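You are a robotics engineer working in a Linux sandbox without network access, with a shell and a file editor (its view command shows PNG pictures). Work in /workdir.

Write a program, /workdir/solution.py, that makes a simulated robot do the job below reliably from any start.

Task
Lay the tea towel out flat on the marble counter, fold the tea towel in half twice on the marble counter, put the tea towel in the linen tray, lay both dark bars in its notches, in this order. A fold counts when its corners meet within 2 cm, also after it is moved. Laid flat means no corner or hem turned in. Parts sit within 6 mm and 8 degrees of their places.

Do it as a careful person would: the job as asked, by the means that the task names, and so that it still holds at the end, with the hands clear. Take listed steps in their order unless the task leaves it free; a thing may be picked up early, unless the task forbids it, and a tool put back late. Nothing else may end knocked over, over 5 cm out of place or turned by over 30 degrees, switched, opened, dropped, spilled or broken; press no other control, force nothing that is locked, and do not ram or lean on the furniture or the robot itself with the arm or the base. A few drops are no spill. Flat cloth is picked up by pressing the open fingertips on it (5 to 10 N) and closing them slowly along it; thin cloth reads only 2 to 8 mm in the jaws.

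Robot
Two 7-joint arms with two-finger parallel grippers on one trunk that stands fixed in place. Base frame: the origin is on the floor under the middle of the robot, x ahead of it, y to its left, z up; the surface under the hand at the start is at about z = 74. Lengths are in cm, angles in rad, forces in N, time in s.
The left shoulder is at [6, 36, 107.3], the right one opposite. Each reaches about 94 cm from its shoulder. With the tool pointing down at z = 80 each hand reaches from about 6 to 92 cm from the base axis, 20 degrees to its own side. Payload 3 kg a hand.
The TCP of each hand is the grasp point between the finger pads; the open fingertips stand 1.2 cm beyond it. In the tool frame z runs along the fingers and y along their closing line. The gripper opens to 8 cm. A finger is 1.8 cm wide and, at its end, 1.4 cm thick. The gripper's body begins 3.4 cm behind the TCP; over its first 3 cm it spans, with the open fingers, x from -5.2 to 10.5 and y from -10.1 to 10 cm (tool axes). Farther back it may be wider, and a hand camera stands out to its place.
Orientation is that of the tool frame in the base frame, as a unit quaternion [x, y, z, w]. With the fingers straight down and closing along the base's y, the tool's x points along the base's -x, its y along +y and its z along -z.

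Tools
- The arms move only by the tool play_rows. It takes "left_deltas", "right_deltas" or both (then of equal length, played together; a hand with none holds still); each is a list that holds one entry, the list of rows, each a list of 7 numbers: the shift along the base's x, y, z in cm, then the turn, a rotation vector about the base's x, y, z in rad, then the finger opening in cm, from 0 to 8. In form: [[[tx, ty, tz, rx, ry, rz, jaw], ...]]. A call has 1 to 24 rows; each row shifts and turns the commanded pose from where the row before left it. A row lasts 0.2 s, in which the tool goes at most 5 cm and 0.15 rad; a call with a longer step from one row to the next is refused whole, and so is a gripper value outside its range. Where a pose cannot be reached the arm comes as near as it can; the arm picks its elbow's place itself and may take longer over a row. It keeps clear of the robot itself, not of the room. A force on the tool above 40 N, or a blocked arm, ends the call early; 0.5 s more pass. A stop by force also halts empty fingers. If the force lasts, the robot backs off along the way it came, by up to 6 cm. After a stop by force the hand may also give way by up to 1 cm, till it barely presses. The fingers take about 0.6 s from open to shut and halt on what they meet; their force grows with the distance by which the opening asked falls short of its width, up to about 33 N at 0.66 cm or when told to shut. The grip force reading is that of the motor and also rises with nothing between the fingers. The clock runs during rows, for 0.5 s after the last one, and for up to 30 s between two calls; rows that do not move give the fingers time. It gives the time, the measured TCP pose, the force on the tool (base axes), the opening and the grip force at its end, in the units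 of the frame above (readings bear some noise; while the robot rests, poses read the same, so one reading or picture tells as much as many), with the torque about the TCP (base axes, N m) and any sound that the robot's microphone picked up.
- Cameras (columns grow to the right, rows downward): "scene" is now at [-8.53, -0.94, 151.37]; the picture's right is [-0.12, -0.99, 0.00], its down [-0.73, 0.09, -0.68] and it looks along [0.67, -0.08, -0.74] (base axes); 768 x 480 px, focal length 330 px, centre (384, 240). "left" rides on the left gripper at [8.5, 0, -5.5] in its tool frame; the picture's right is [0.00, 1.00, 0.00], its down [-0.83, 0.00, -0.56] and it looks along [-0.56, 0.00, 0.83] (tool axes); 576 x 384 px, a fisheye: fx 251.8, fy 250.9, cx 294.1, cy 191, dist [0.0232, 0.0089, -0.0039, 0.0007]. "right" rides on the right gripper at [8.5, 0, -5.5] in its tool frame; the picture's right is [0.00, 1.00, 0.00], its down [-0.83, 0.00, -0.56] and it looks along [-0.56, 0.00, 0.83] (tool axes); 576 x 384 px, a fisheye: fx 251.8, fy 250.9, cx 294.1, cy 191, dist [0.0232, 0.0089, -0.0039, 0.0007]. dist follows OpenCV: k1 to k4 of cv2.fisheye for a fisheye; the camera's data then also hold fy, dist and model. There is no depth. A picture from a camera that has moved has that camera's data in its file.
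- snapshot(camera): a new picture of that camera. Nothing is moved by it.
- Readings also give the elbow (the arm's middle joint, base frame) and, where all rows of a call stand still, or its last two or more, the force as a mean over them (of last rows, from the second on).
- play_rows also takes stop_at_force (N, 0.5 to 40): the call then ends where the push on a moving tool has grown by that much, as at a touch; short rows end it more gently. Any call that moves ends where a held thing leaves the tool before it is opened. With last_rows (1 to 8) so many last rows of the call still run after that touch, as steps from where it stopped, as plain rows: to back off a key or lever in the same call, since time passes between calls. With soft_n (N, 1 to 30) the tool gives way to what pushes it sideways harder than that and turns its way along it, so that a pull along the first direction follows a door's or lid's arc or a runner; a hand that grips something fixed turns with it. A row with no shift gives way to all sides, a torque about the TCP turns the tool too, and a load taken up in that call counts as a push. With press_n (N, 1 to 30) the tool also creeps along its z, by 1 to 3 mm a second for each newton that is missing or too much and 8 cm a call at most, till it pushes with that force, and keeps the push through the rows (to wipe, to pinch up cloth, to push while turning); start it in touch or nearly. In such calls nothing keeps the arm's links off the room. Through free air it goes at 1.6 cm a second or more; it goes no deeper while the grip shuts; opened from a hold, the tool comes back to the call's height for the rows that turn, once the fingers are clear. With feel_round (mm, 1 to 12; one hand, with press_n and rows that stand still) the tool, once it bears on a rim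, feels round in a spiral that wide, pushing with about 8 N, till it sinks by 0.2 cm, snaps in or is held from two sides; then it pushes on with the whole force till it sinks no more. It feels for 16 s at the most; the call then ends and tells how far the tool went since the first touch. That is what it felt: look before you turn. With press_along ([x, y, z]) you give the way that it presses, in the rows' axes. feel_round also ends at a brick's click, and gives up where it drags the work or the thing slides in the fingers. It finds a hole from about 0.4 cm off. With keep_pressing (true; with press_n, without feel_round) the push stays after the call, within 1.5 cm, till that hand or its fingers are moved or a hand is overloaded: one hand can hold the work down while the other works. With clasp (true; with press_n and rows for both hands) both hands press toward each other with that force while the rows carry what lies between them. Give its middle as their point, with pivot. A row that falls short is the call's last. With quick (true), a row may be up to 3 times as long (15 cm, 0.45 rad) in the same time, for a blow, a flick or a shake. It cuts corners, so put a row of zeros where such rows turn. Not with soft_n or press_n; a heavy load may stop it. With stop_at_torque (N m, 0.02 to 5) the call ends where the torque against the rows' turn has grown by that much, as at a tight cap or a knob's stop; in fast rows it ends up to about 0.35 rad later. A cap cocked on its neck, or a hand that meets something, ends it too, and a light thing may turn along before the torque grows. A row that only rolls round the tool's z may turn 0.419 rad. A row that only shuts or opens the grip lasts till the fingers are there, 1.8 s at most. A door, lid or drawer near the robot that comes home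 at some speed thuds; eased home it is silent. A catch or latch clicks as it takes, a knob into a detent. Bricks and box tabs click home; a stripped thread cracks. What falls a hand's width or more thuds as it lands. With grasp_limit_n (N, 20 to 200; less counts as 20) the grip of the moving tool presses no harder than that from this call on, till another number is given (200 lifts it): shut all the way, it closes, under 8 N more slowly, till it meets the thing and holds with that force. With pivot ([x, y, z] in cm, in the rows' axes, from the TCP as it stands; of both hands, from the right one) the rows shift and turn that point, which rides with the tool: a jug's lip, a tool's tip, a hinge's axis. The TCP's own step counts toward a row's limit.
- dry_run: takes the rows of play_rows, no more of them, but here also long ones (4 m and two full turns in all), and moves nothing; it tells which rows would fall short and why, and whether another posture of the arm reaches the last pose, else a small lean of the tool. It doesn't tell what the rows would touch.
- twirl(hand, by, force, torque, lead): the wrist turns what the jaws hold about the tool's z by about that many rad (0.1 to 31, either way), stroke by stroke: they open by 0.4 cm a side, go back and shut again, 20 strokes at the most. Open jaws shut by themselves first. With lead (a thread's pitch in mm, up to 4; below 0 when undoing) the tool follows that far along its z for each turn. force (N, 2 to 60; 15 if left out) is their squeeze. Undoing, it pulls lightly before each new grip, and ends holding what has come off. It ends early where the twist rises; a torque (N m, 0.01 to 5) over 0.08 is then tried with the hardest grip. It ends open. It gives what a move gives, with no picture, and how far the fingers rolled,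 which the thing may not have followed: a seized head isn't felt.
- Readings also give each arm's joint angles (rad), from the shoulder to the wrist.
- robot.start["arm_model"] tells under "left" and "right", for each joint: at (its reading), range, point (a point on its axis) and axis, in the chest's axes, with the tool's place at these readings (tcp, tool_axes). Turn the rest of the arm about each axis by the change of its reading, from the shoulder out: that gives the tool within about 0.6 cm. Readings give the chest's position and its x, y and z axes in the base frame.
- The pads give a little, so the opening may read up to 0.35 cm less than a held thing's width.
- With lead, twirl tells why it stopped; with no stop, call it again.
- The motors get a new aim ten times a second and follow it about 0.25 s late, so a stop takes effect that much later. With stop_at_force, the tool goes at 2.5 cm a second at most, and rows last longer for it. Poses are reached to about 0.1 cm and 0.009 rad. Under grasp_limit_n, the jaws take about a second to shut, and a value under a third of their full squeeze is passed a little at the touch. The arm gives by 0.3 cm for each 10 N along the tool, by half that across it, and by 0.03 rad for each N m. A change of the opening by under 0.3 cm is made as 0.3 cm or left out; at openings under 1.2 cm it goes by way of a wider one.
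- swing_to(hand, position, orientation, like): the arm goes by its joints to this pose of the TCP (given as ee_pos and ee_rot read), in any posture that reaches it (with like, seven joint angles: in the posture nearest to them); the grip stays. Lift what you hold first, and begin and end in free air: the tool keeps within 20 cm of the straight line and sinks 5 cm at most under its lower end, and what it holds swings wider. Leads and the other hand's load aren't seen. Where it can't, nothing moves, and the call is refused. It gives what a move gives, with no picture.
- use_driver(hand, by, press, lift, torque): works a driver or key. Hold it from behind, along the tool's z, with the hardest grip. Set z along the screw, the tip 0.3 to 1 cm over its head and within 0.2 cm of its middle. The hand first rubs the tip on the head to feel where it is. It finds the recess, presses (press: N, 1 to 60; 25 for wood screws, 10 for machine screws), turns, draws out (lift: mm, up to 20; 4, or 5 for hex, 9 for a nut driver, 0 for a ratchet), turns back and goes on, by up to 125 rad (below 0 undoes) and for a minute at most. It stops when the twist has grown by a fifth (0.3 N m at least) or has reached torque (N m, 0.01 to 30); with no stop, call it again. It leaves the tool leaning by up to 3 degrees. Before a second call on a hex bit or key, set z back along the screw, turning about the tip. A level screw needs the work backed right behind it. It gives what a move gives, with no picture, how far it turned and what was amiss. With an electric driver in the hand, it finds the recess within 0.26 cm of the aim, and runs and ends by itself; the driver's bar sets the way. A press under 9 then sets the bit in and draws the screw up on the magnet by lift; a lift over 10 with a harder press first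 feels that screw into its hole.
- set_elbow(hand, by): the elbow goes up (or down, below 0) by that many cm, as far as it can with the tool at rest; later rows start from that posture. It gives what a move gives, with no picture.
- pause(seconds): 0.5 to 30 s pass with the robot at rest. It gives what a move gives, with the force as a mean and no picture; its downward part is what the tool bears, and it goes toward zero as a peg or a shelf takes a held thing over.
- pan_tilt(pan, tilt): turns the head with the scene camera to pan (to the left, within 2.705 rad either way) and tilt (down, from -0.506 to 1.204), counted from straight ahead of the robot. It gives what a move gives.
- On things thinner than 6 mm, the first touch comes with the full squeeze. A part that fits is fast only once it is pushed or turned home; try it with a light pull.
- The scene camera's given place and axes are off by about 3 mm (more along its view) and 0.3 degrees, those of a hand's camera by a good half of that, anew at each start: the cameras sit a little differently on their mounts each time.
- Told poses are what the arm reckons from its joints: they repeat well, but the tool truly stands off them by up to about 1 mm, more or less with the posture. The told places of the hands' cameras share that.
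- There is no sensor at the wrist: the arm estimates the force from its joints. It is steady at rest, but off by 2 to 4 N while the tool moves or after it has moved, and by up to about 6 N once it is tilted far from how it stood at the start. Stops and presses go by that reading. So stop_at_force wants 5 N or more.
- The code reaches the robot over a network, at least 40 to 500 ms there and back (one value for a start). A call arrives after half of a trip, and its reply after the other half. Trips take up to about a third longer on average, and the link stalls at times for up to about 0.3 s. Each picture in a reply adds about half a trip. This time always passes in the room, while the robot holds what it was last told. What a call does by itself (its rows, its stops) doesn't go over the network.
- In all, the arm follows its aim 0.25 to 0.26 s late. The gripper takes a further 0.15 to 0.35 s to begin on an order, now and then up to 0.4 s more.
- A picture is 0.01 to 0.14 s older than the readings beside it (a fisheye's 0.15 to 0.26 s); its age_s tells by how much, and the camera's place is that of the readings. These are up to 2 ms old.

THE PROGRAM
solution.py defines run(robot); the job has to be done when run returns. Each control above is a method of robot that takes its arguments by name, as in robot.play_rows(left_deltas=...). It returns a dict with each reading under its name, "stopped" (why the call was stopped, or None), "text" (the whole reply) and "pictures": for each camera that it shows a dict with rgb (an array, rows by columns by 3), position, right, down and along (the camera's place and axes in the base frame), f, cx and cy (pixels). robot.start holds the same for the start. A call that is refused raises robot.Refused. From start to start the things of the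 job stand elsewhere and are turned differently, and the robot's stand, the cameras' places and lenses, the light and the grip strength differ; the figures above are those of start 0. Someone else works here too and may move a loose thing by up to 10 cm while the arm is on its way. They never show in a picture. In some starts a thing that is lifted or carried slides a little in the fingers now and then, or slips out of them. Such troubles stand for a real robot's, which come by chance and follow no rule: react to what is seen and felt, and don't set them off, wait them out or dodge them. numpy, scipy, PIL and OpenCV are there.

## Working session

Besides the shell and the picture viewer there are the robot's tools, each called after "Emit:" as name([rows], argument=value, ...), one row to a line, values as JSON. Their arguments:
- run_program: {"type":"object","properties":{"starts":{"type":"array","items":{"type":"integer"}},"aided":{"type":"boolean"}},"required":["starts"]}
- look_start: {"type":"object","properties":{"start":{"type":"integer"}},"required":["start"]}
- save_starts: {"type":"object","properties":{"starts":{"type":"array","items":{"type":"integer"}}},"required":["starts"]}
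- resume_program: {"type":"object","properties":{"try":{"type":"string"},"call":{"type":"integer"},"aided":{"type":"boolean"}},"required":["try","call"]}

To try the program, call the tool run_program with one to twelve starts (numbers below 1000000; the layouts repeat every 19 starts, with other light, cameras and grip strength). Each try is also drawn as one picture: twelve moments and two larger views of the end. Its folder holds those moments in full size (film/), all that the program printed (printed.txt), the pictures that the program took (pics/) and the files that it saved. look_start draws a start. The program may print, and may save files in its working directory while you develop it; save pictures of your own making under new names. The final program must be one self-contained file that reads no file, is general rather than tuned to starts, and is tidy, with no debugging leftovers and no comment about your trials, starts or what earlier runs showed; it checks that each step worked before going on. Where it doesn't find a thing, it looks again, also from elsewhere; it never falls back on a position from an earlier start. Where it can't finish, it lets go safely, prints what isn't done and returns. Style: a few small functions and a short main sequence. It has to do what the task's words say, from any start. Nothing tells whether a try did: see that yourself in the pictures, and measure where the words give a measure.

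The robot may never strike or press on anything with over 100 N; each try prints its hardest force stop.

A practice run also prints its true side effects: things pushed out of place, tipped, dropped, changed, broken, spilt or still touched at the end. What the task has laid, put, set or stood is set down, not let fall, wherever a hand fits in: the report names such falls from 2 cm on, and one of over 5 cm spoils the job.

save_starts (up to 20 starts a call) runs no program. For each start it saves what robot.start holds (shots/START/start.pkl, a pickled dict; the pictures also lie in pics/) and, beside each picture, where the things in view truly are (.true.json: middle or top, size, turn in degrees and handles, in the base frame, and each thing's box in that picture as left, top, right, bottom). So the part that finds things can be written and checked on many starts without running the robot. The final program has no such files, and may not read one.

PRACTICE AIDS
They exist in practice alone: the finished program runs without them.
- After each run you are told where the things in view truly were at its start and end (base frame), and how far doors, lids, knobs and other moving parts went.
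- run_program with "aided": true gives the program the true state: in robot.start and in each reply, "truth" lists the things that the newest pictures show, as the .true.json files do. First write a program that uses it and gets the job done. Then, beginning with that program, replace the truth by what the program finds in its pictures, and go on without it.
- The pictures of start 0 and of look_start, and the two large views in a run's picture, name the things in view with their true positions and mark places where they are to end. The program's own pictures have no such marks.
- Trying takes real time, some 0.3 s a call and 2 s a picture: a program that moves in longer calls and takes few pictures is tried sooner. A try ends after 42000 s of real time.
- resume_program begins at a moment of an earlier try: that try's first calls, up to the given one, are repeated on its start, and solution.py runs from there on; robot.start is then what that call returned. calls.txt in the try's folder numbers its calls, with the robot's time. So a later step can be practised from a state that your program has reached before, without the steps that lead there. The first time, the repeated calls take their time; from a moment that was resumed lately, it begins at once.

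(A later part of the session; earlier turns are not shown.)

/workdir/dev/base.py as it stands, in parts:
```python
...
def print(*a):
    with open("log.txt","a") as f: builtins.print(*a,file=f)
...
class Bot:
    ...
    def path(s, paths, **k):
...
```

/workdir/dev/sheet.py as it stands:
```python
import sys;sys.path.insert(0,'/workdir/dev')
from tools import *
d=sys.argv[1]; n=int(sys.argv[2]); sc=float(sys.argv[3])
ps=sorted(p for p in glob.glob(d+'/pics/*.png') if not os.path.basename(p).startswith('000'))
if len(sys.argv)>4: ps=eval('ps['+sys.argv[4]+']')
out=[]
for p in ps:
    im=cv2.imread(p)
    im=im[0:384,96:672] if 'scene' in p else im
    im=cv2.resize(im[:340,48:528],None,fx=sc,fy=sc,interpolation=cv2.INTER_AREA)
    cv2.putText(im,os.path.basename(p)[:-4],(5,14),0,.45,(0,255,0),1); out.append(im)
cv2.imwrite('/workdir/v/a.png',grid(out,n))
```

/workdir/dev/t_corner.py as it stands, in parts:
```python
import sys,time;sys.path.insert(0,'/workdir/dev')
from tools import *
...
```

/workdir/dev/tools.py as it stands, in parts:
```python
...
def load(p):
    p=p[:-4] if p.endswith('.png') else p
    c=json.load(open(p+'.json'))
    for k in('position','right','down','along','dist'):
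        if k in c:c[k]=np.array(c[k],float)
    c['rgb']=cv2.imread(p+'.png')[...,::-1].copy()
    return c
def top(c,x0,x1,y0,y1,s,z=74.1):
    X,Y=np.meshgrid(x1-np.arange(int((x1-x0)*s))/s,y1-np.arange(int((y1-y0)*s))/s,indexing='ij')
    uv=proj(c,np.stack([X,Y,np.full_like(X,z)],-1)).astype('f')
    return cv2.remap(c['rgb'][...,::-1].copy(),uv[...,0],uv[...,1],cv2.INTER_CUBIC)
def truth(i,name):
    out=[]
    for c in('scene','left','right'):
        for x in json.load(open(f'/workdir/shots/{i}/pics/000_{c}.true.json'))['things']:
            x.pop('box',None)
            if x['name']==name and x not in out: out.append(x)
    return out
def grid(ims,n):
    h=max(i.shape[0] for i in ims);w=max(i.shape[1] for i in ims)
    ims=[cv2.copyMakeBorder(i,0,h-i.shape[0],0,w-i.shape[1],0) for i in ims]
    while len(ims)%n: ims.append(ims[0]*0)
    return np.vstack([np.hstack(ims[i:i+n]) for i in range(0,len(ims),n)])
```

```bash
cd /workdir; for f in e4 e5 e6 e7 e8 e9 e10; do echo "#### $f"; cat dev/$f.py; done; ls runs/005_start2 runs/005_start2/pics | head -80
```

```text
#### e4
def run(robot):
    b = Bot(robot)
    b.truth = robot.start["truth"]
    cx, cy, _ = b.thing("marble counter")[0]["top"]
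    F = cx - 29.5
    tw = b.thing("tea towel")[0]
    C = np.array(tw["own_corners"])
    key = int(round(C[0][0] * 10)) % 2
    away = int(round(C[0][1] * 10)) % 2
    builtins.print("mode", key, "away", away)
    u = unit(np.array(tw["centre"]) - C[0]); u = Rot.from_euler("z", -10, degrees=True).apply(u)
    g = corner_pinch(b, "left", C[0], u, mode=key)
    go(b, "up", left=([g[0], g[1], 105], tool(-20)), right=([F+5, cy-35, 105], tool(40)))
    go(b, "hang", left=([F+10, cy+10, 134], tool(-70)))
    go(b, "hang2", step=3, left=([F+10, cy-4, 131], tool(-90)))
    go(b, "lay", step=3, left=([F+10, cy+32, 90], tool(-90)))
    C = go(b, "drag", step=3, left=([F+10, cy+47, 80], tool(-90)), right=([F+8, cy+3, 106], tool(0)))
    b.snap("right")
    g = corner_pinch(b, "right", C[2], unit(C[0] - C[2]), mode=key)
    go(b, "up", right=([g[0], g[1], 84], tool(90)))
    C = go(b, "both", left=([F+6, cy+44, 108], tool(-90)), right=([F+6, cy-6.5, 108], tool(90)))
    go(b, "front", left=([F-1, cy+44, 100], tool(-90)), right=([F-1, cy-6.5, 100], tool(90)))
    C = go(b, "lay", step=2.5, left=([F+26, cy+44, 82], tool(-90)), right=([F+26, cy-6.5, 82], tool(90)))
    go(b, "down", step=2.5, right=([F+26, cy-6.5, 77.5], tool(90)))
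    b.move(n=1, right=(None, None, 4))
    C = go(b, "look", right=([F+6, cy+10, 108], tool(0), 3.2))
    b.snap("right")
    g = corner_pinch(b, "right", C[1], unit(unit(C[0] - C[1]) + unit(C[2] - C[1])), mode=key)
    go(b, "up", right=([g[0], g[1], 88], tool(45)))
    yl, yr = cy + 40, cy - 0.5
    C = go(b, "both", left=([F+14, yl, 114], tool(-90)), right=([F+14, yr, 114], tool(90)))
    b.snap("scene")
    if away:
        go(b, "front", left=([F-4, yl, 112], tool(-120)), right=([F-4, yr, 112], tool(120)))
        go(b, "low", left=([F-3, yl, 82], tool(-135)), right=([F-3, yr, 82], tool(135)))
        b.snap("scene")
        go(b, "drag", step=3, left=([F+20, yl, 79], tool(-135)), right=([F+20, yr, 79], tool(135)))
        go(b, "drag", step=3, left=([F+31, yl, 76], tool(-135)), right=([F+31, yr, 76], tool(135)))
    else:
        go(b, "back", left=([F+31, yl, 110], tool(-45)), right=([F+31, yr, 110], tool(45)))
        b.snap("scene")
        go(b, "lay", step=2.5, left=([F+22, yl, 100], tool(-45)), right=([F+22, yr, 100], tool(45)))
        go(b, "lay", step=2.5, left=([F+2, yl, 76], tool(-45)), right=([F+2, yr, 76], tool(45)))
    b.snap("scene")
    b.move(n=1, left=(None, None, 4), right=(None, None, 4)); b.corners()
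    b.move(left=(b.pos("left") + [0, 0, 10],), right=(b.pos("right") + [0, 0, 10],))
    C = go(b, "look", left=([F+8, cy+20, 108], tool(0), 8), right=([F+8, cy-15, 108], tool(0), 8))
    b.snap("left"); b.snap("right"); b.snap("scene")
#### e5
def close(b, hs, w, mode, force):
    z = lambda js: {k + "_deltas": [[[0,0,0,0,0,0,float(j)] for j in js]] for k in hs}
    if mode == "slow":
        b.call("play_rows", **z([w]*2 + list(np.linspace(w, 1.3, int(np.ceil((w-1.3)/.5))+1)[1:])), press_n=force)
        b.call("play_rows", **z([0]))
    elif mode == "slowall":
        b.call("play_rows", **z([w]*2 + list(np.linspace(w, 0, int(np.ceil(w/.5))+1)[1:])), press_n=force)
    elif mode == "fast":
        b.call("play_rows", **z([w]*3), press_n=force)
        b.call("play_rows", **z([0]))
    elif mode == "limit":
        b.call("play_rows", **z([w]*3 + [0]), press_n=force, grasp_limit_n=40)
    for k in hs: b.jaw[k] = 0
def run(robot):
    b = Bot(robot); b.call("pause", seconds=0.5); b.snap("left")
    C = np.array(b.thing("tea towel")[0]["own_corners"])
    hs = ["left", "right"]
    trials = [("pleat", 3.2, "slow", 7), ("pleat", 5, "slow", 7), ("pleat", 5, "fast", 7), ("pleat", 3.2, "fast", 7),
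              ("hem", 4, "slow", 7), ("hem", 4, "fast", 7), ("hem", 6, "slow", 7), ("bias", 3.2, "slow", 7), ("bias", 5, "slow", 7), ("bias", 5, "fast", 7)]
    for n, (kind, w, mode, force) in enumerate(trials):
        t = (0.3, 0.75, 0.52)[n % 3]
        G = {}
        for h, (a, c), s in (("left", (0, 3), -1), ("right", (1, 2), 1)):
            p = C[a] + (C[c] - C[a]) * t; p[2] = 0
            ins, yaw = {"pleat": (1.0, 90 * s), "hem": (0.3, 0), "bias": (3.5, 45 * s)}[kind]
            G[h] = (p + [0, s * ins, 0], tool(yaw))
        up = lambda z, j, dy=0: {h: (G[h][0] + [0, dy * (1 if h == "left" else -1), z], G[h][1], j) for h in hs}
        b.move(**up(78, w)); b.move(step=1.5, **up(75.4, w))
        t0 = b.last["t"]
        close(b, hs, w, mode, force)
        res = [(b.last[h + "_opening"], b.last[h + "_grip_force"], b.last[h + "_ee_pos"][2], b.last[h + "_force"][2]) for h in hs]
        t1 = b.last["t"] - t0
        b.move(step=1.5, **up(78.5, 0))
        builtins.print(n, kind, w, mode, round(t1, 1), res, [(b.last[h + "_opening"], b.last[h + "_grip_force"]) for h in hs], (b.last["stopped"] or "")[:60])
        for h in hs: b.snap(h)
        b.move(step=1.5, **up(76, 0)); b.move(**up(76, 5)); b.move(**up(80, 5))
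        C2 = b.corners()
        if C2 is not None: C = C2
    go(b, "look", left=([48, 16, 108], tool(0), 8), right=([48, -19, 108], tool(0), 8)); b.snap("left")
#### e6
F, cy = 40.4, -4
def near_pinch(b, C):
    o = np.argsort(C[:, 0])[:2]; o = o[np.argsort(-C[o, 1])]
    a, c = C[o[0]], C[o[1]]; e = unit(c - a); n = np.array([-e[1], e[0], 0])
    hem_pinch(b, {"left": (a + 1.6 * e + 0.2 * n, tool(heading(e))), "right": (c - 1.6 * e + 0.2 * n, tool(heading(-e)))})
    return o
def look(b):
    go(b, "look", left=([F+8, cy+22, 106], tool(0), 4.4), right=([F+6, cy-18, 104], tool(0), 4.4)); b.snap("left")
    C = np.array(b.thing("tea towel")[0]["own_corners"])
    builtins.print(C.tolist(), b.thing("tea towel")[0]["lies_open"], b.thing("tea towel")[0]["top_z"])
    return C
def run(robot):
    b = Bot(robot); b.call("pause", seconds=0.5); b.snap("left")
    C = np.array(b.thing("tea towel")[0]["own_corners"])
    C[:2, 0] += [0.4, 1.0]
    near_pinch(b, C)
    yl, yr = cy + 37.5, cy - 4
    both = lambda pts, **k: curve(b, left=[([x, yl, z], ry(l) * tool(-90)) for x, z, l in pts], right=[([x, yr, z], ry(l) * tool(90)) for x, z, l in pts], **k)
    both([(F+4, 90, 0), (F+4, 111, 0), (F-3, 111, 0)], step=3.5); b.snap("scene")
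    both([(F-3, 98, 0), (F+10, 84, 10), (F+24, 80, 30), (F+34, 77, 30)], step=2.5); b.snap("scene"); b.snap("left"); b.snap("right")
    b.move(left=(None, None, 3.5), right=(None, None, 3.5)); b.corners(); b.snap("left"); b.snap("right")
    both([(F+34, 83, 30)])
    C = look(b)
    # fold 1
    o = near_pinch(b, C)
    far = [k for k in range(4) if k not in o]; far = sorted(far, key=lambda k: -C[k, 1])
    yl, yr = b.pos("left")[1], b.pos("right")[1]
    both([(F+0, 82, 0), (F+2, 96, 0)], step=2.5); b.snap("left"); b.snap("right")
    C = np.array(b.thing("tea towel")[0]["own_corners"]); xf = C[far, 0].mean(); print("far", C[far])
    both([(xf-12, 91, 0), (xf-6, 85, 0), (xf-3, 80, 0)], step=2); b.snap("left"); b.snap("right")
    C = np.array(b.thing("tea towel")[0]["own_corners"]); print("far", C[far])
    curve(b, step=1.5, left=[([C[far[0], 0] - 1.2, C[far[0], 1] - 1.6, 76], tool(-90))], right=[([C[far[1], 0] - 1.2, C[far[1], 1] + 1.6, 76], tool(90))])
    b.snap("left"); b.snap("right")
    b.move(left=(None, None, 4), right=(None, None, 4)); b.corners(); b.snap("left"); b.snap("right")
    b.move(left=(b.pos("left") + [0, 0, 6],), right=(b.pos("right") + [0, 0, 6],))
    C = look(b)
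    # fold 2
    l = (C[o[0]] + C[far[0]]) / 2; r = (C[o[1]] + C[far[1]]) / 2
    e = unit(r - l); n = np.array([-e[1], e[0], 0])
    b.move(right=([F+6, cy-40, 104], tool(0)))
    p = l - 8.4 * n + 0.2 * e
    hem_pinch(b, {"left": (p, tool(heading(n)))})
    R = tool(heading(n)); q = r - 8.4 * n
    at = lambda s, z: [*(p + e * s)[:2], z]
    curve(b, left=[(at(1, 82), R), (at(8, 91), R), (at(20, 94), R)]); b.snap("left"); b.snap("scene")
    curve(b, left=[(at(31, 89), R), (at(38, 82), R)]); b.snap("left")
    C = np.array(b.thing("tea towel")[0]["own_corners"]); r = (C[o[1]] + C[far[1]]) / 2; q = r - 8.4 * n - 1.2 * e
    curve(b, step=1.5, left=[([q[0], q[1], 76.4], R)]); b.snap("left")
    b.move(left=(None, None, 4)); b.corners(); b.snap("left")
    b.move(left=(b.pos("left") + [0, 0, 6],))
    C = look(b)
#### e7
def show(b):
    b.call("pause", seconds=0.5); b.snap("right")
    for n in ("tea towel", "linen tray", "dark bar"):
        for t in b.thing(n): builtins.print({k: v for k, v in t.items() if k in ("centre", "own_corners", "yaw", "tilt", "top_z")})
def run(robot):
    b = Bot(robot); b.call("pause", seconds=0.5)
    tx, ty = 68.4, -42.0
    b.move(left=([46, 35, 106],), right=([48, -8, 95], tool(0), 5)); b.snap("right")
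    hem_pinch(b, {"right": ([51.8, -9.3, 0], tool(0))}, w=5, z=75.6)
    R = tool(0)
    curve(b, right=[([51.8, -8, 80], R), ([51.8, -1, 90], R), ([51.8, 6, 100], R), ([51.8, 6, 104], R)]); b.snap("right"); b.snap("scene"); b.snap("left")
    R = tool(-90)
    curve(b, right=[([tx + 9, ty, 104], R)], step=3); b.call("pause", seconds=1); b.snap("right"); b.snap("scene")
    curve(b, right=[([tx + 12, ty, 97], R), ([tx + 9, ty, 94], R), ([tx + 1, ty, 88], R)], step=2); b.snap("right")
    curve(b, right=[([tx - 6, ty, 82], R), ([tx - 9.3, ty, 78], R)], step=2); b.snap("right")
    b.move(right=(None, None, 3)); b.note("open"); b.corners(); b.snap("right")
    b.move(right=([tx - 9.3, ty, 86],))
    b.move(right=([tx - 6, ty, 102], tool(0), 4)); show(b)
    bars = sorted({tuple(t["centre"]): t for t in b.thing("dark bar")}.values(), key=lambda t: -t["centre"][0])
    for t, nx, off in zip(bars, (tx + 6, tx - 6), (0, 0.35)):
        x, y, _ = t["centre"]; R = tool((t["yaw"] % 180) - 180)
        b.move(right=([x, y, 84], R, 3.6)); b.snap("right")
        b.move(step=2.5, right=([x, y, 75.6], R, 3.6)); b.note("down")
        b.move(right=(None, None, 0)); b.note("grip"); b.snap("right")
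        b.move(right=([x, y, 86],)); b.move(right=([nx + off, ty, 84], tool(-90))); b.move(right=([nx + off, ty, 81], tool(-90))); b.call("pause", seconds=0.5); b.snap("right")
        b.move(step=.6, right=([nx + off, ty, 78.2], tool(-90)), opts=dict(stop_at_force=6)); b.note("seat"); b.snap("right")
        if off:
            r = b.call("play_rows", right_deltas=[[[0,0,0,0,0,0,0]] * 2 + [[-.1,0,0,0,0,0,0]] * 8], press_n=5, soft_n=4); b.note("slide"); print(r["text"])
            b.snap("right")
        b.move(right=(None, None, 3.2)); b.move(right=(b.pos("right") + [0, 0, 6],))
    b.move(right=([tx - 6, ty, 102], tool(0), 8)); show(b)
#### e8
def show(b):
    b.call("pause", seconds=0.5); b.snap("right")
    t = b.thing("tea towel")[0]; builtins.print(t["own_corners"], t["top_z"], t["lies_open"])
def scoop(b, h, p, inward, yaw, w, tilt, force=7, keep=1.0):
    inward = np.array(inward, float)
    R = Rot.from_rotvec(np.cross(inward, [0, 0, 1]) * np.radians(tilt)) * tool(yaw)
    b.move(**{h: ([p[0], p[1], 81], R, w)}); b.move(step=2.5, **{h: ([p[0], p[1], 75.6], R, w)})
    js = np.linspace(w, 1.4, 7)
    rows = [[0,0,0,0,0,0,float(w)]] * 2 + [[*map(float, inward * keep * (js[0] - js[1]) / 2), 0, 0, 0, float(j)] for j in js[1:]]
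    b.call("play_rows", **{h + "_deltas": [rows]}, press_n=force); b.note("press"); b.snap(h); b.snap("left")
    b.call("play_rows", **{h + "_deltas": [[[0,0,0,0,0,0,0.0]]]}); b.note("shut"); b.jaw[h] = 0; b.snap(h); b.snap("left")
def run(robot):
    b = Bot(robot); b.call("pause", seconds=0.5)
    tx, ty = 68.5, -42.0
    if MODE == "spine":
        b.move(left=([44, 33, 84], Rot.from_euler("x", -25, degrees=True) * tool(-75)), right=([51.7, 5, 95], tool(0), 6))
        scoop(b, "right", [51.7, 11.3], [0, -1, 0], 0, 6, 3); s = -1
    else:
        b.move(left=([44, 20, 84], Rot.from_euler("x", -25, degrees=True) * tool(-75)), right=([51.7, -9, 95], tool(0), 6))
        scoop(b, "right", [51.7, -8.4], [0, 1, 0], 0, 6.5, 4); s = 1
    x, y, _ = b.pos("right"); R = tool(0)
    curve(b, right=[([x, y + s, 80], R), ([x, y + 8 * s, 90], R), ([x, y + 14 * s, 100], R), ([x, y + 14 * s, 104], R)]); b.snap("right"); b.snap("scene"); b.snap("left")
    if b.last["truth"][0]["name"] == "tea towel" and False: return
    R = tool(-90 * s)
    curve(b, right=[([tx + 12, ty, 104], ry(20) * R)], step=3); b.call("pause", seconds=1); b.snap("right"); b.snap("scene")
    curve(b, right=[([tx + 14, ty, 97], ry(30) * R), ([tx + 9, ty, 93], ry(30) * R), ([tx + 1, ty, 86], ry(25) * R)], step=2); b.snap("right")
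    curve(b, right=[([tx - 6, ty, 81], ry(20) * R), ([tx - 9.5, ty, 77.5], ry(15) * R)], step=2); b.snap("right")
    b.move(right=(None, None, 3)); b.note("open"); b.corners(); b.snap("right")
    b.move(right=([tx - 11, ty, 86],))
    b.move(right=([tx - 6, ty, 102], tool(0), 4)); show(b)
#### e9
def show(b):
    b.call("pause", seconds=0.5); b.snap("right")
    t = b.thing("tea towel")[0]; builtins.print(t["own_corners"], t["top_z"], t["lies_open"])
def scoop(b, h, p, inward, yaw, w, tilt, force=7, keep=1.0):
    inward = np.array(inward, float)
    R = Rot.from_rotvec(np.cross(inward, [0, 0, 1]) * np.radians(tilt)) * tool(yaw)
    b.move(**{h: ([p[0], p[1], 81], R, w)}); b.move(step=2.5, **{h: ([p[0], p[1], 75.6], R, w)})
    js = np.linspace(w, 1.4, 7)
    rows = [[0,0,0,0,0,0,float(w)]] * 2 + [[*map(float, inward * keep * (js[0] - js[1]) / 2), 0, 0, 0, float(j)] for j in js[1:]]
    b.call("play_rows", **{h + "_deltas": [rows]}, press_n=force); b.note("press"); b.snap(h)
    b.call("play_rows", **{h + "_deltas": [[[0,0,0,0,0,0,0.0]]]}); b.note("shut"); b.jaw[h] = 0; b.snap(h)

def run(robot):
    b = Bot(robot); b.call("pause", seconds=0.5)
    tx, ty = 68.5, -42.0
    b.move(left=([48, 40, 100],), right=([51.7, 5, 95], tool(0), 6))
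    if MODE == "spine":
        scoop(b, "right", [52.2, 9.6], [0, -1, 0], 0, 8, 2)
        x, y, _ = b.pos("right"); R = tool(0)
        curve(b, right=[([x, y + 1, 80], R), ([x, y, 90], R), ([x, y - 6, 100], R)]); b.snap("right"); b.snap("scene")
        R = tool(90)
        curve(b, right=[([tx + 10, ty + 14, 101], ry(20) * R), ([tx + 19, ty, 101], ry(30) * R), ([tx + 19, ty, 95], ry(30) * R)], step=3); b.call("pause", seconds=1); b.snap("right"); b.snap("scene")
        curve(b, right=[([tx + 10, ty, 94], ry(30) * R), ([tx + 1, ty, 86], ry(25) * R)], step=2); b.snap("right")
        curve(b, right=[([tx - 4, ty, 81], ry(15) * R), ([tx - 8, ty, 77.5], ry(0) * R)], step=2); b.snap("right")
    else:
        scoop(b, "right", [45.8, 1.3], [1, 0, 0], 90, 7, 2)
        x, y, _ = b.pos("right"); R = tool(90)
        curve(b, right=[([x - 1, y, 80], R), ([x, y, 88], R), ([x + 5, y, 96], R)]); b.snap("right"); b.snap("scene")
        R = tool(180)
        curve(b, right=[([tx - 6, ty + 22, 96], tool(135)), ([tx, ty + 18, 96], R), ([tx, ty + 18, 90.5], R)], step=3); b.call("pause", seconds=1); b.snap("right"); b.snap("scene")
        curve(b, right=[([tx, ty + 8, 90], R), ([tx, ty, 85], R)], step=2); b.snap("right")
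        curve(b, right=[([tx, ty - 4, 81], R), ([tx, ty - 6.5, 77.5], R)], step=2); b.snap("right")
    b.move(right=(None, None, 4)); b.note("open"); b.corners(); b.snap("right")
    b.move(right=(b.pos("right") + [0, 0, 9],))
    b.move(right=([tx - 6, ty, 102], tool(0), 4)); show(b)
#### e10
def show(b, tag):
    b.snap("left")
    t = b.thing("tea towel")[0]; builtins.print(tag, t["own_corners"], t["top_z"], t["lies_open"])
    return np.array(t["own_corners"])
def nudge(b, h, p, d, force, w=0.0):
    R = tool(0)
    b.move(**{h: ([p[0], p[1], 78], R, w)}); b.move(step=1.5, **{h: ([p[0], p[1], 75.6], R, w)})
    n = int(np.ceil(np.hypot(*d) / .4))
    rows = [[0,0,0,0,0,0,w]] * 3 + [[d[0] / n, d[1] / n, 0, 0, 0, 0, w]] * n
    b.call("play_rows", **{h + "_deltas": [rows]}, press_n=force); b.note("nudge")
    builtins.print("moved", np.round(b.pos(h) - [p[0], p[1], 0], 2), b.last[h + "_force"])
    b.move(**{h: (b.pos(h) + [0, 0, 5],)})
    return show(b, f"{d} {force}")
def run(robot):
    b = Bot(robot); b.call("pause", seconds=0.5); C = show(b, "start")
    b.move(left=([55, 31, 84], tool(0), 0), right=([55, -7, 90], tool(0), 0))
    C = nudge(b, "left", C[3] + [-3, -3, 0], (-1.5, 0.), 4)
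    C = nudge(b, "left", C[3] + [-3, -3, 0], (0., 1.), 4)
    C = nudge(b, "left", C[3] + [-3, -3, 0], (1., -1.), 6)
    C = nudge(b, "left", C[3] + [-3, -3, 0], (-1., 0.), 2.5)
    b.move(left=([48, 25, 100], tool(0), 0))
    C = nudge(b, "right", C[2] + [-3, 3, 0], (0.7, 0.3), 4)
    C = nudge(b, "right", C[2] + [-3, 3, 0], (-2., 0.), 4)
    C = nudge(b, "right", C[2] + [-3, 3, 0], (2., 0.), 4)
runs/005_start2:
calls.txt
film
film.png
log.txt
pics
printed.txt
solution.py

runs/005_start2/pics:
000_left.json
000_left.png
000_right.json
000_right.png
000_scene.json
000_scene.png
002_left.json
002_left.png
008_left.json
008_left.png
016_right.json
016_right.png
019_right.json
019_right.png
026_right.json
026_right.png
036_right.json
036_right.png
039_right.json
039_right.png
045_right.json
045_right.png
048_scene.json
048_scene.png
050_scene.json
050_scene.png
054_scene.json
054_scene.png
059_left.json
059_left.png
060_right.json
060_right.png
061_scene.json
061_scene.png
```

View /workdir/start0/pics/000_scene.png

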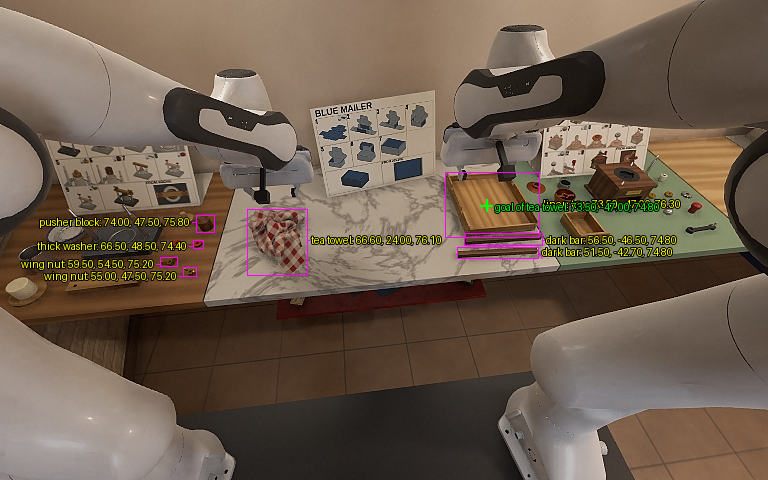

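```bash
cd /workdir; cat runs/005_start2/log.txt | cut -c1-220; python dev/sheet.py runs/005_start2 5 0.6
```

```text
[1.7] over l:[49.77, 24.59, 86.02] F[-0.3, 0.7, 1.9] o3.17 g0.0 r:[43.7, -27.3, 100.51] F[0.5, -0.2, -0.2] o8.0 g0.1 
   corners [[47.2, 24.6, 74.1], [60.1, 20.1, 74.1], [71.7, 35.6, 74.1], [67.3, 35.6, 74.7]] 0.21 80.7
bisector -13.5704343851612
[5.9] press l:[49.8, 23.99, 75.37] F[-1.2, 1.3, 8.2] o3.17 g0.1 r:[43.71, -27.29, 100.5] F[0.9, -0.3, -0.7] o8.0 g0.1 
[8.1] pinch0 l:[49.85, 23.97, 75.38] F[0.3, 1.0, 8.5] o0.25 g19.2 r:[43.72, -27.29, 100.49] F[1.0, -0.3, -0.7] o8.0 g0.1 
[10.7] up l:[49.57, 24.0, 104.8] F[1.4, 0.7, -1.2] o0.23 g19.5 r:[45.45, -38.96, 104.93] F[-1.5, 0.2, -1.6] o8.0 g0.0 
   corners [[47.2, 24.9, 104.4], [59.1, 16.4, 74.2], [71.9, 35.8, 74.1], [51.7, 24.4, 74.1]] 0.2 104.4
[13.2] hang l:[50.41, 6.02, 133.87] F[1.7, 0.8, -0.3] o0.25 g20.3 r:[45.45, -38.92, 104.93] F[0.3, -1.2, -1.2] o8.0 g0.1 
   corners [[49.6, 8.4, 133.5], [46.9, -2.2, 92.4], [56.3, 1.1, 79.3], [47.3, -2.0, 102.2]] 0.1 133.5
[14.9] hang2 l:[50.35, -8.01, 131.07] F[0.6, 0.7, 0.4] o0.25 g19.5 r:[45.44, -38.92, 104.93] F[0.8, -1.3, -0.9] o8.0 g0.1 
   corners [[50.5, -5.5, 130.5], [45.3, -15.9, 89.7], [54.0, -15.8, 76.7], [46.2, -16.4, 99.8]] 0.08 130.8
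[19.4] lay l:[50.44, 28.15, 89.97] F[1.8, -1.3, 0.9] o0.25 g19.3 r:[45.43, -38.96, 104.92] F[0.3, -1.7, 0.2] o8.0 g0.1 
   corners [[50.5, 30.7, 89.6], [48.2, 1.1, 74.1], [51.1, -11.2, 74.1], [44.8, 16.9, 74.1]] 0.28 89.6
[22.7] drag l:[50.36, 42.89, 80.0] F[0.1, 1.9, 0.8] o0.25 g19.5 r:[48.35, -1.05, 106.05] F[-0.4, -2.2, -1.5] o8.0 g0.1 
   corners [[50.5, 45.4, 79.6], [48.0, 7.6, 74.6], [49.6, -4.2, 74.1], [44.1, 22.9, 74.1]] 0.31 79.6
[26.1] over l:[50.36, 42.94, 79.98] F[2.4, 1.4, 0.7] o0.25 g19.5 r:[49.75, -1.59, 85.97] F[-0.6, -0.8, -0.5] o3.2 g0.0 
   corners [[50.5, 45.5, 79.6], [48.0, 7.6, 74.6], [49.6, -4.2, 74.1], [44.1, 22.9, 74.1]] 0.31 79.6
bisector 10.113261335813577
[31.6] press l:[50.35, 42.93, 79.99] F[2.7, 1.6, 1.2] o0.25 g20.1 r:[52.27, -3.64, 75.58] F[-0.9, -3.1, 7.8] o3.2 g0.4 
[38.3] pinch0 l:[50.35, 42.93, 79.98] F[2.8, 1.6, 1.1] o0.25 g19.6 r:[52.32, -3.6, 75.58] F[-0.1, -2.1, 7.5] o0.0 g2.5 
[40.0] up l:[50.36, 42.94, 79.98] F[2.1, 0.0, 1.0] o0.25 g19.4 r:[52.13, -3.75, 78.39] F[0.0, -1.3, -1.5] o0.0 g0.0 stopped in row 4 (right hand): the held thing left the tool; the commanded pose is now the measured one
SHORT , tilt: [-0.098, 0.845]
stopped in row 4 (right hand): the held thing left the tool; the commanded pose is now the measured one
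   corners [[50.5, 45.5, 79.6], [47.9, 7.7, 74.5], [49.7, -3.7, 74.1], [44.1, 22.9, 74.1]] 0.31 79.6
[42.3] both l:[46.4, 39.99, 107.93] F[-0.6, 0.1, -0.4] o0.25 g19.6 r:[46.4, -10.48, 107.95] F[-0.7, -0.4, -1.9] o0.0 g0.0 
   corners [[46.5, 42.6, 107.6], [43.5, 22.9, 75.3], [49.6, 12.3, 74.1], [39.4, 38.5, 76.1]] 0.23 107.6
[43.6] front l:[39.41, 39.97, 100.07] F[1.0, -1.5, 1.3] o0.25 g19.4 r:[39.41, -10.52, 100.09] F[1.3, -2.6, -0.1] o0.0 g0.0 
   corners [[39.5, 42.5, 99.7], [43.6, 22.9, 74.8], [49.6, 12.3, 74.1], [41.0, 37.7, 74.1]] 0.25 99.7
[46.9] lay l:[66.5, 39.97, 82.03] F[0.7, 0.9, 0.0] o0.25 g19.5 r:[66.41, -10.46, 81.97] F[-0.3, -0.4, 0.3] o0.0 g0.2 
   corners [[66.6, 42.5, 81.7], [42.8, 23.8, 76.2], [49.5, 12.3, 74.1], [44.9, 39.9, 74.1]] 0.3 81.7
[48.0] down l:[66.48, 39.96, 81.97] F[1.2, 0.5, 0.0] o0.25 g19.9 r:[66.47, -10.57, 77.5] F[0.2, -1.0, -0.2] o0.0 g0.0 
   corners [[66.6, 42.5, 81.6], [42.8, 23.8, 76.2], [49.5, 12.3, 74.1], [44.9, 39.9, 74.1]] 0.3 81.6
[52.6] look l:[66.48, 39.95, 81.95] F[-0.2, 0.8, -0.2] o0.25 g19.5 r:[46.35, 5.96, 108.02] F[-0.5, -0.4, -2.9] o3.2 g0.0 
   corners [[66.6, 42.5, 81.6], [42.8, 23.8, 76.2], [49.5, 12.3, 74.1], [44.9, 39.9, 74.1]] 0.3 81.6
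[55.2] over l:[66.47, 39.94, 81.98] F[-0.1, 0.7, 1.4] o0.25 g19.8 r:[45.44, 23.39, 86.02] F[1.6, 0.8, -0.1] o3.2 g0.1 
   corners [[66.6, 42.5, 81.6], [42.8, 23.8, 76.2], [49.5, 12.3, 74.1], [44.9, 39.9, 74.1]] 0.3 81.6
bisector 37.95052640663189
[60.1] press l:[66.47, 39.95, 81.97] F[-0.1, 1.4, 1.8] o0.25 g19.3 r:[44.85, 25.54, 75.64] F[-0.8, -2.6, 7.3] o3.2 g0.1 
[66.6] pinch0 l:[66.48, 39.95, 81.96] F[-0.1, 1.5, 1.8] o0.25 g19.9 r:[44.88, 25.55, 75.59] F[0.1, -0.1, 6.4] o0.28 g10.7 
[68.4] up l:[66.49, 39.97, 81.95] F[-0.2, 2.6, 1.2] o0.25 g19.7 r:[44.84, 25.2, 87.58] F[-1.2, -1.3, -1.1] o0.25 g10.3 
   corners [[66.6, 42.5, 81.6], [43.8, 23.0, 87.9], [48.5, 12.6, 74.1], [44.6, 38.9, 74.1]] 0.29 87.9
[71.3] both l:[54.38, 35.75, 114.04] F[1.2, -5.0, -0.7] o0.25 g19.5 r:[54.28, -4.27, 114.0] F[-0.1, 5.8, -1.5] o0.25 g10.1 
   corners [[54.4, 38.2, 113.7], [55.1, -6.6, 114.2], [53.4, -6.8, 81.3], [46.7, 33.1, 82.5]] 0.14 114.2
[73.5] back l:[71.27, 36.01, 110.12] F[1.2, -2.9, 1.1] o0.25 g20.1 r:[71.33, -4.65, 110.11] F[-1.6, 3.6, -0.1] o0.28 g11.3 
   corners [[69.6, 37.6, 109.7], [70.0, -6.7, 110.5], [71.2, -6.8, 76.6], [72.2, 37.6, 77.7]] 0.12 110.5
[75.9] lay l:[62.47, 36.1, 99.96] F[0.9, -1.5, 1.2] o0.25 g19.7 r:[62.46, -4.53, 99.92] F[1.2, 3.1, -1.1] o0.28 g10.4 
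   corners [[60.8, 37.7, 99.6], [61.1, -6.6, 100.3], [69.8, -6.5, 74.1], [69.7, 36.5, 74.1]] 0.33 100.3
[79.2] lay l:[42.58, 36.01, 75.94] F[0.8, -3.1, 1.4] o0.25 g19.0 r:[42.71, -4.59, 76.0] F[0.4, 2.1, 0.1] o0.28 g10.1 
   corners [[40.9, 37.6, 75.5], [41.4, -6.7, 76.4], [69.4, -7.3, 74.1], [69.9, 36.2, 74.1]] 0.85 76.4
   corners [[39.9, 37.9, 74.7], [39.0, -6.3, 74.2], [69.4, -7.3, 74.1], [69.9, 36.2, 74.1]] 0.9 75.6
[84.7] look l:[48.48, 16.04, 107.96] F[1.0, 1.4, 0.8] o8.0 g0.1 r:[48.33, -18.98, 108.09] F[-0.7, -0.5, -0.7] o7.97 g0.1 
   corners [[39.9, 38.0, 74.7], [39.0, -6.3, 74.2], [69.4, -7.3, 74.1], [69.9, 36.2, 74.1]] 0.9 75.6
```

View /workdir/v/a.png

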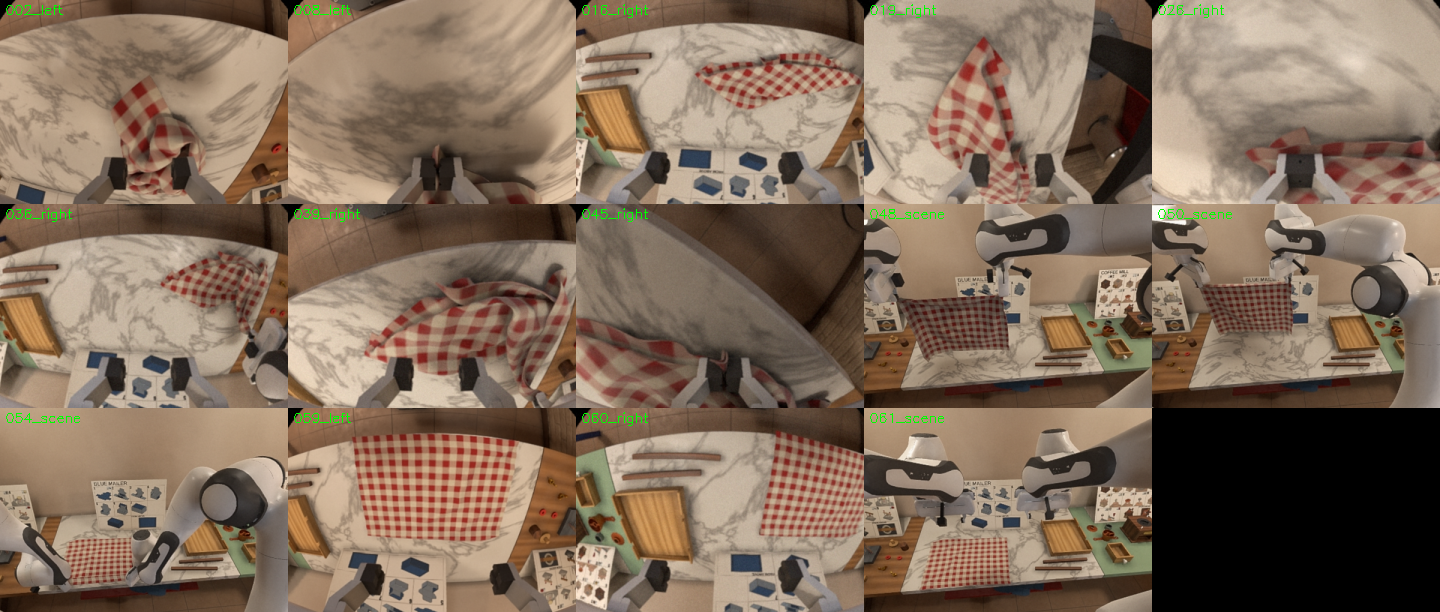

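```bash
cd /workdir; cat > /tmp/a.py <<'E'
import sys;sys.path.insert(0,'/workdir/dev')
from tools import *
for i in range(19):
    t=truth(i,'marble counter')[0]['top']; F=t[0]-29.5; cy=t[1]
    l=truth(i,'mailer leaflet'); 
    tr=truth(i,'linen tray')[0]
    print(i,round(F,1),cy,l[0] if l else None, tr.get('yaw'), [(round(b['centre'][0]-F,1),round(b['centre'][1]-cy,1),b['yaw']) for b in truth(i,'dark bar')])
E
python /tmp/a.py | cut -c1-330; python - <<'E'
import sys;sys.path.insert(0,'/workdir/dev')
from tools import *
ims=[]
for i in (9,1,8,14,17,15):
    t=truth(i,'marble counter')[0]['top']; F=t[0]-29.5; cy=t[1]
    c=load(f'/workdir/shots/{i}/pics/000_scene.png')
    im=top(c,F-3,F+60,cy-55,cy+55,4.2)
    for d in (0,30,35,40): cv2.line(im,(0,int((60-d)*4.2)),(470,int((60-d)*4.2)),(0,255,0) if d==35 else (255,0,0),1)
    cv2.putText(im,str(i),(5,20),0,.7,(0,255,0),2); ims.append(im)
cv2.imwrite('/workdir/v/a.png',grid(ims,3))
E
```

```text
0 45.5 -9.0 None -90.0 [(6.0, -33.7, -93.0), (11.0, -37.5, -92.0)]
1 35.4 1.0 {'name': 'mailer leaflet', 'centre': [78.6, 12.8, 88.7], 'size': [42.0, 12.6, 29.3], 'yaw': -93.0, 'tilt': 0, 'foot_top_z': [74.0, 103.3]} -90.0 [(5.7, -31.4, -88.0), (10.4, -36.5, -91.0)]
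2 40.4 -4.0 None -90.0 [(5.2, -28.2, -95.0), (10.0, -33.3, -91.0)]
3 40.5 -9.0 None -90.0 [(3.1, -34.6, -92.0), (8.9, -36.6, -79.0)]
4 40.5 -4.0 {'name': 'mailer leaflet', 'centre': [87.5, -2.2, 88.7], 'size': [42.0, 12.6, 29.3], 'yaw': -99.0, 'tilt': 0, 'foot_top_z': [74.0, 103.3]} -90.0 [(5.7, -38.7, -90.0), (10.8, -37.4, -88.0)]
5 45.5 -9.0 {'name': 'mailer leaflet', 'centre': [93.9, 4.0, 88.7], 'size': [42.0, 12.6, 29.3], 'yaw': -86.0, 'tilt': 0, 'foot_top_z': [74.0, 103.3]} -90.0 [(4.8, -37.6, -90.0), (9.9, -41.1, 94.0)]
6 40.5 -14.0 {'name': 'mailer leaflet', 'centre': [86.4, -7.9, 88.7], 'size': [42.0, 12.6, 29.3], 'yaw': -98.0, 'tilt': 0, 'foot_top_z': [74.0, 103.3]} -90.0 [(3.9, -35.2, -87.0), (9.2, -37.8, -95.0)]
7 30.5 -14.0 None -90.0 [(3.9, -36.7, -100.0), (9.7, -37.5, -90.0)]
8 40.4 -4.0 {'name': 'mailer leaflet', 'centre': [83.2, 5.1, 88.7], 'size': [42.0, 12.6, 29.3], 'yaw': -91.0, 'tilt': 0, 'foot_top_z': [74.0, 103.3]} -90.0 [(3.6, -36.4, -94.0), (9.6, -34.5, -91.0)]
9 35.4 1.0 {'name': 'mailer leaflet', 'centre': [77.1, 3.1, 88.7], 'size': [42.0, 12.6, 29.3], 'yaw': -77.0, 'tilt': 0, 'foot_top_z': [74.0, 103.3]} -90.0 [(3.7, -30.6, -92.0), (9.9, -45.2, -96.0)]
10 45.4 1.0 {'name': 'mailer leaflet', 'centre': [92.6, 14.0, 88.7], 'size': [42.0, 12.6, 29.3], 'yaw': -85.0, 'tilt': 0, 'foot_top_z': [74.0, 103.3]} -90.0 [(2.5, -32.1, -93.0), (9.9, -26.4, 82.0)]
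11 40.4 -14.0 None -90.0 [(4.0, -24.0, 82.0), (9.2, -36.7, -90.0)]
12 40.4 1.0 {'name': 'mailer leaflet', 'centre': [89.1, 0.5, 88.7], 'size': [42.0, 12.6, 29.3], 'yaw': -80.0, 'tilt': 0, 'foot_top_z': [74.0, 103.3]} -90.0 [(4.4, -38.4, -93.0), (10.7, -38.2, -95.0)]
13 50.4 1.0 None -90.0 [(5.0, -31.2, -90.0), (9.6, -38.9, -91.0)]
14 45.4 6.0 {'name': 'mailer leaflet', 'centre': [89.5, 16.8, 88.7], 'size': [42.0, 12.6, 29.3], 'yaw': -84.0, 'tilt': 0, 'foot_top_z': [74.0, 103.3]} -90.0 [(5.1, -32.4, -93.0), (9.1, -36.7, -90.0)]
15 50.4 6.0 None -90.0 [(5.0, -25.7, -96.0), (10.8, -38.0, -91.0)]
16 45.4 -4.0 None -90.0 [(2.9, -37.7, -94.0), (8.8, -29.9, -98.0)]
17 40.5 -4.0 {'name': 'mailer leaflet', 'centre': [86.6, 6.6, 88.7], 'size': [42.0, 12.6, 29.3], 'yaw': -77.0, 'tilt': 0, 'foot_top_z': [74.0, 103.3]} -90.0 [(4.5, -36.8, -95.0), (10.4, -37.0, 92.0)]
18 45.4 -4.0 None -90.0 [(4.2, -38.7, -96.0), (10.1, -29.6, -87.0)]
```

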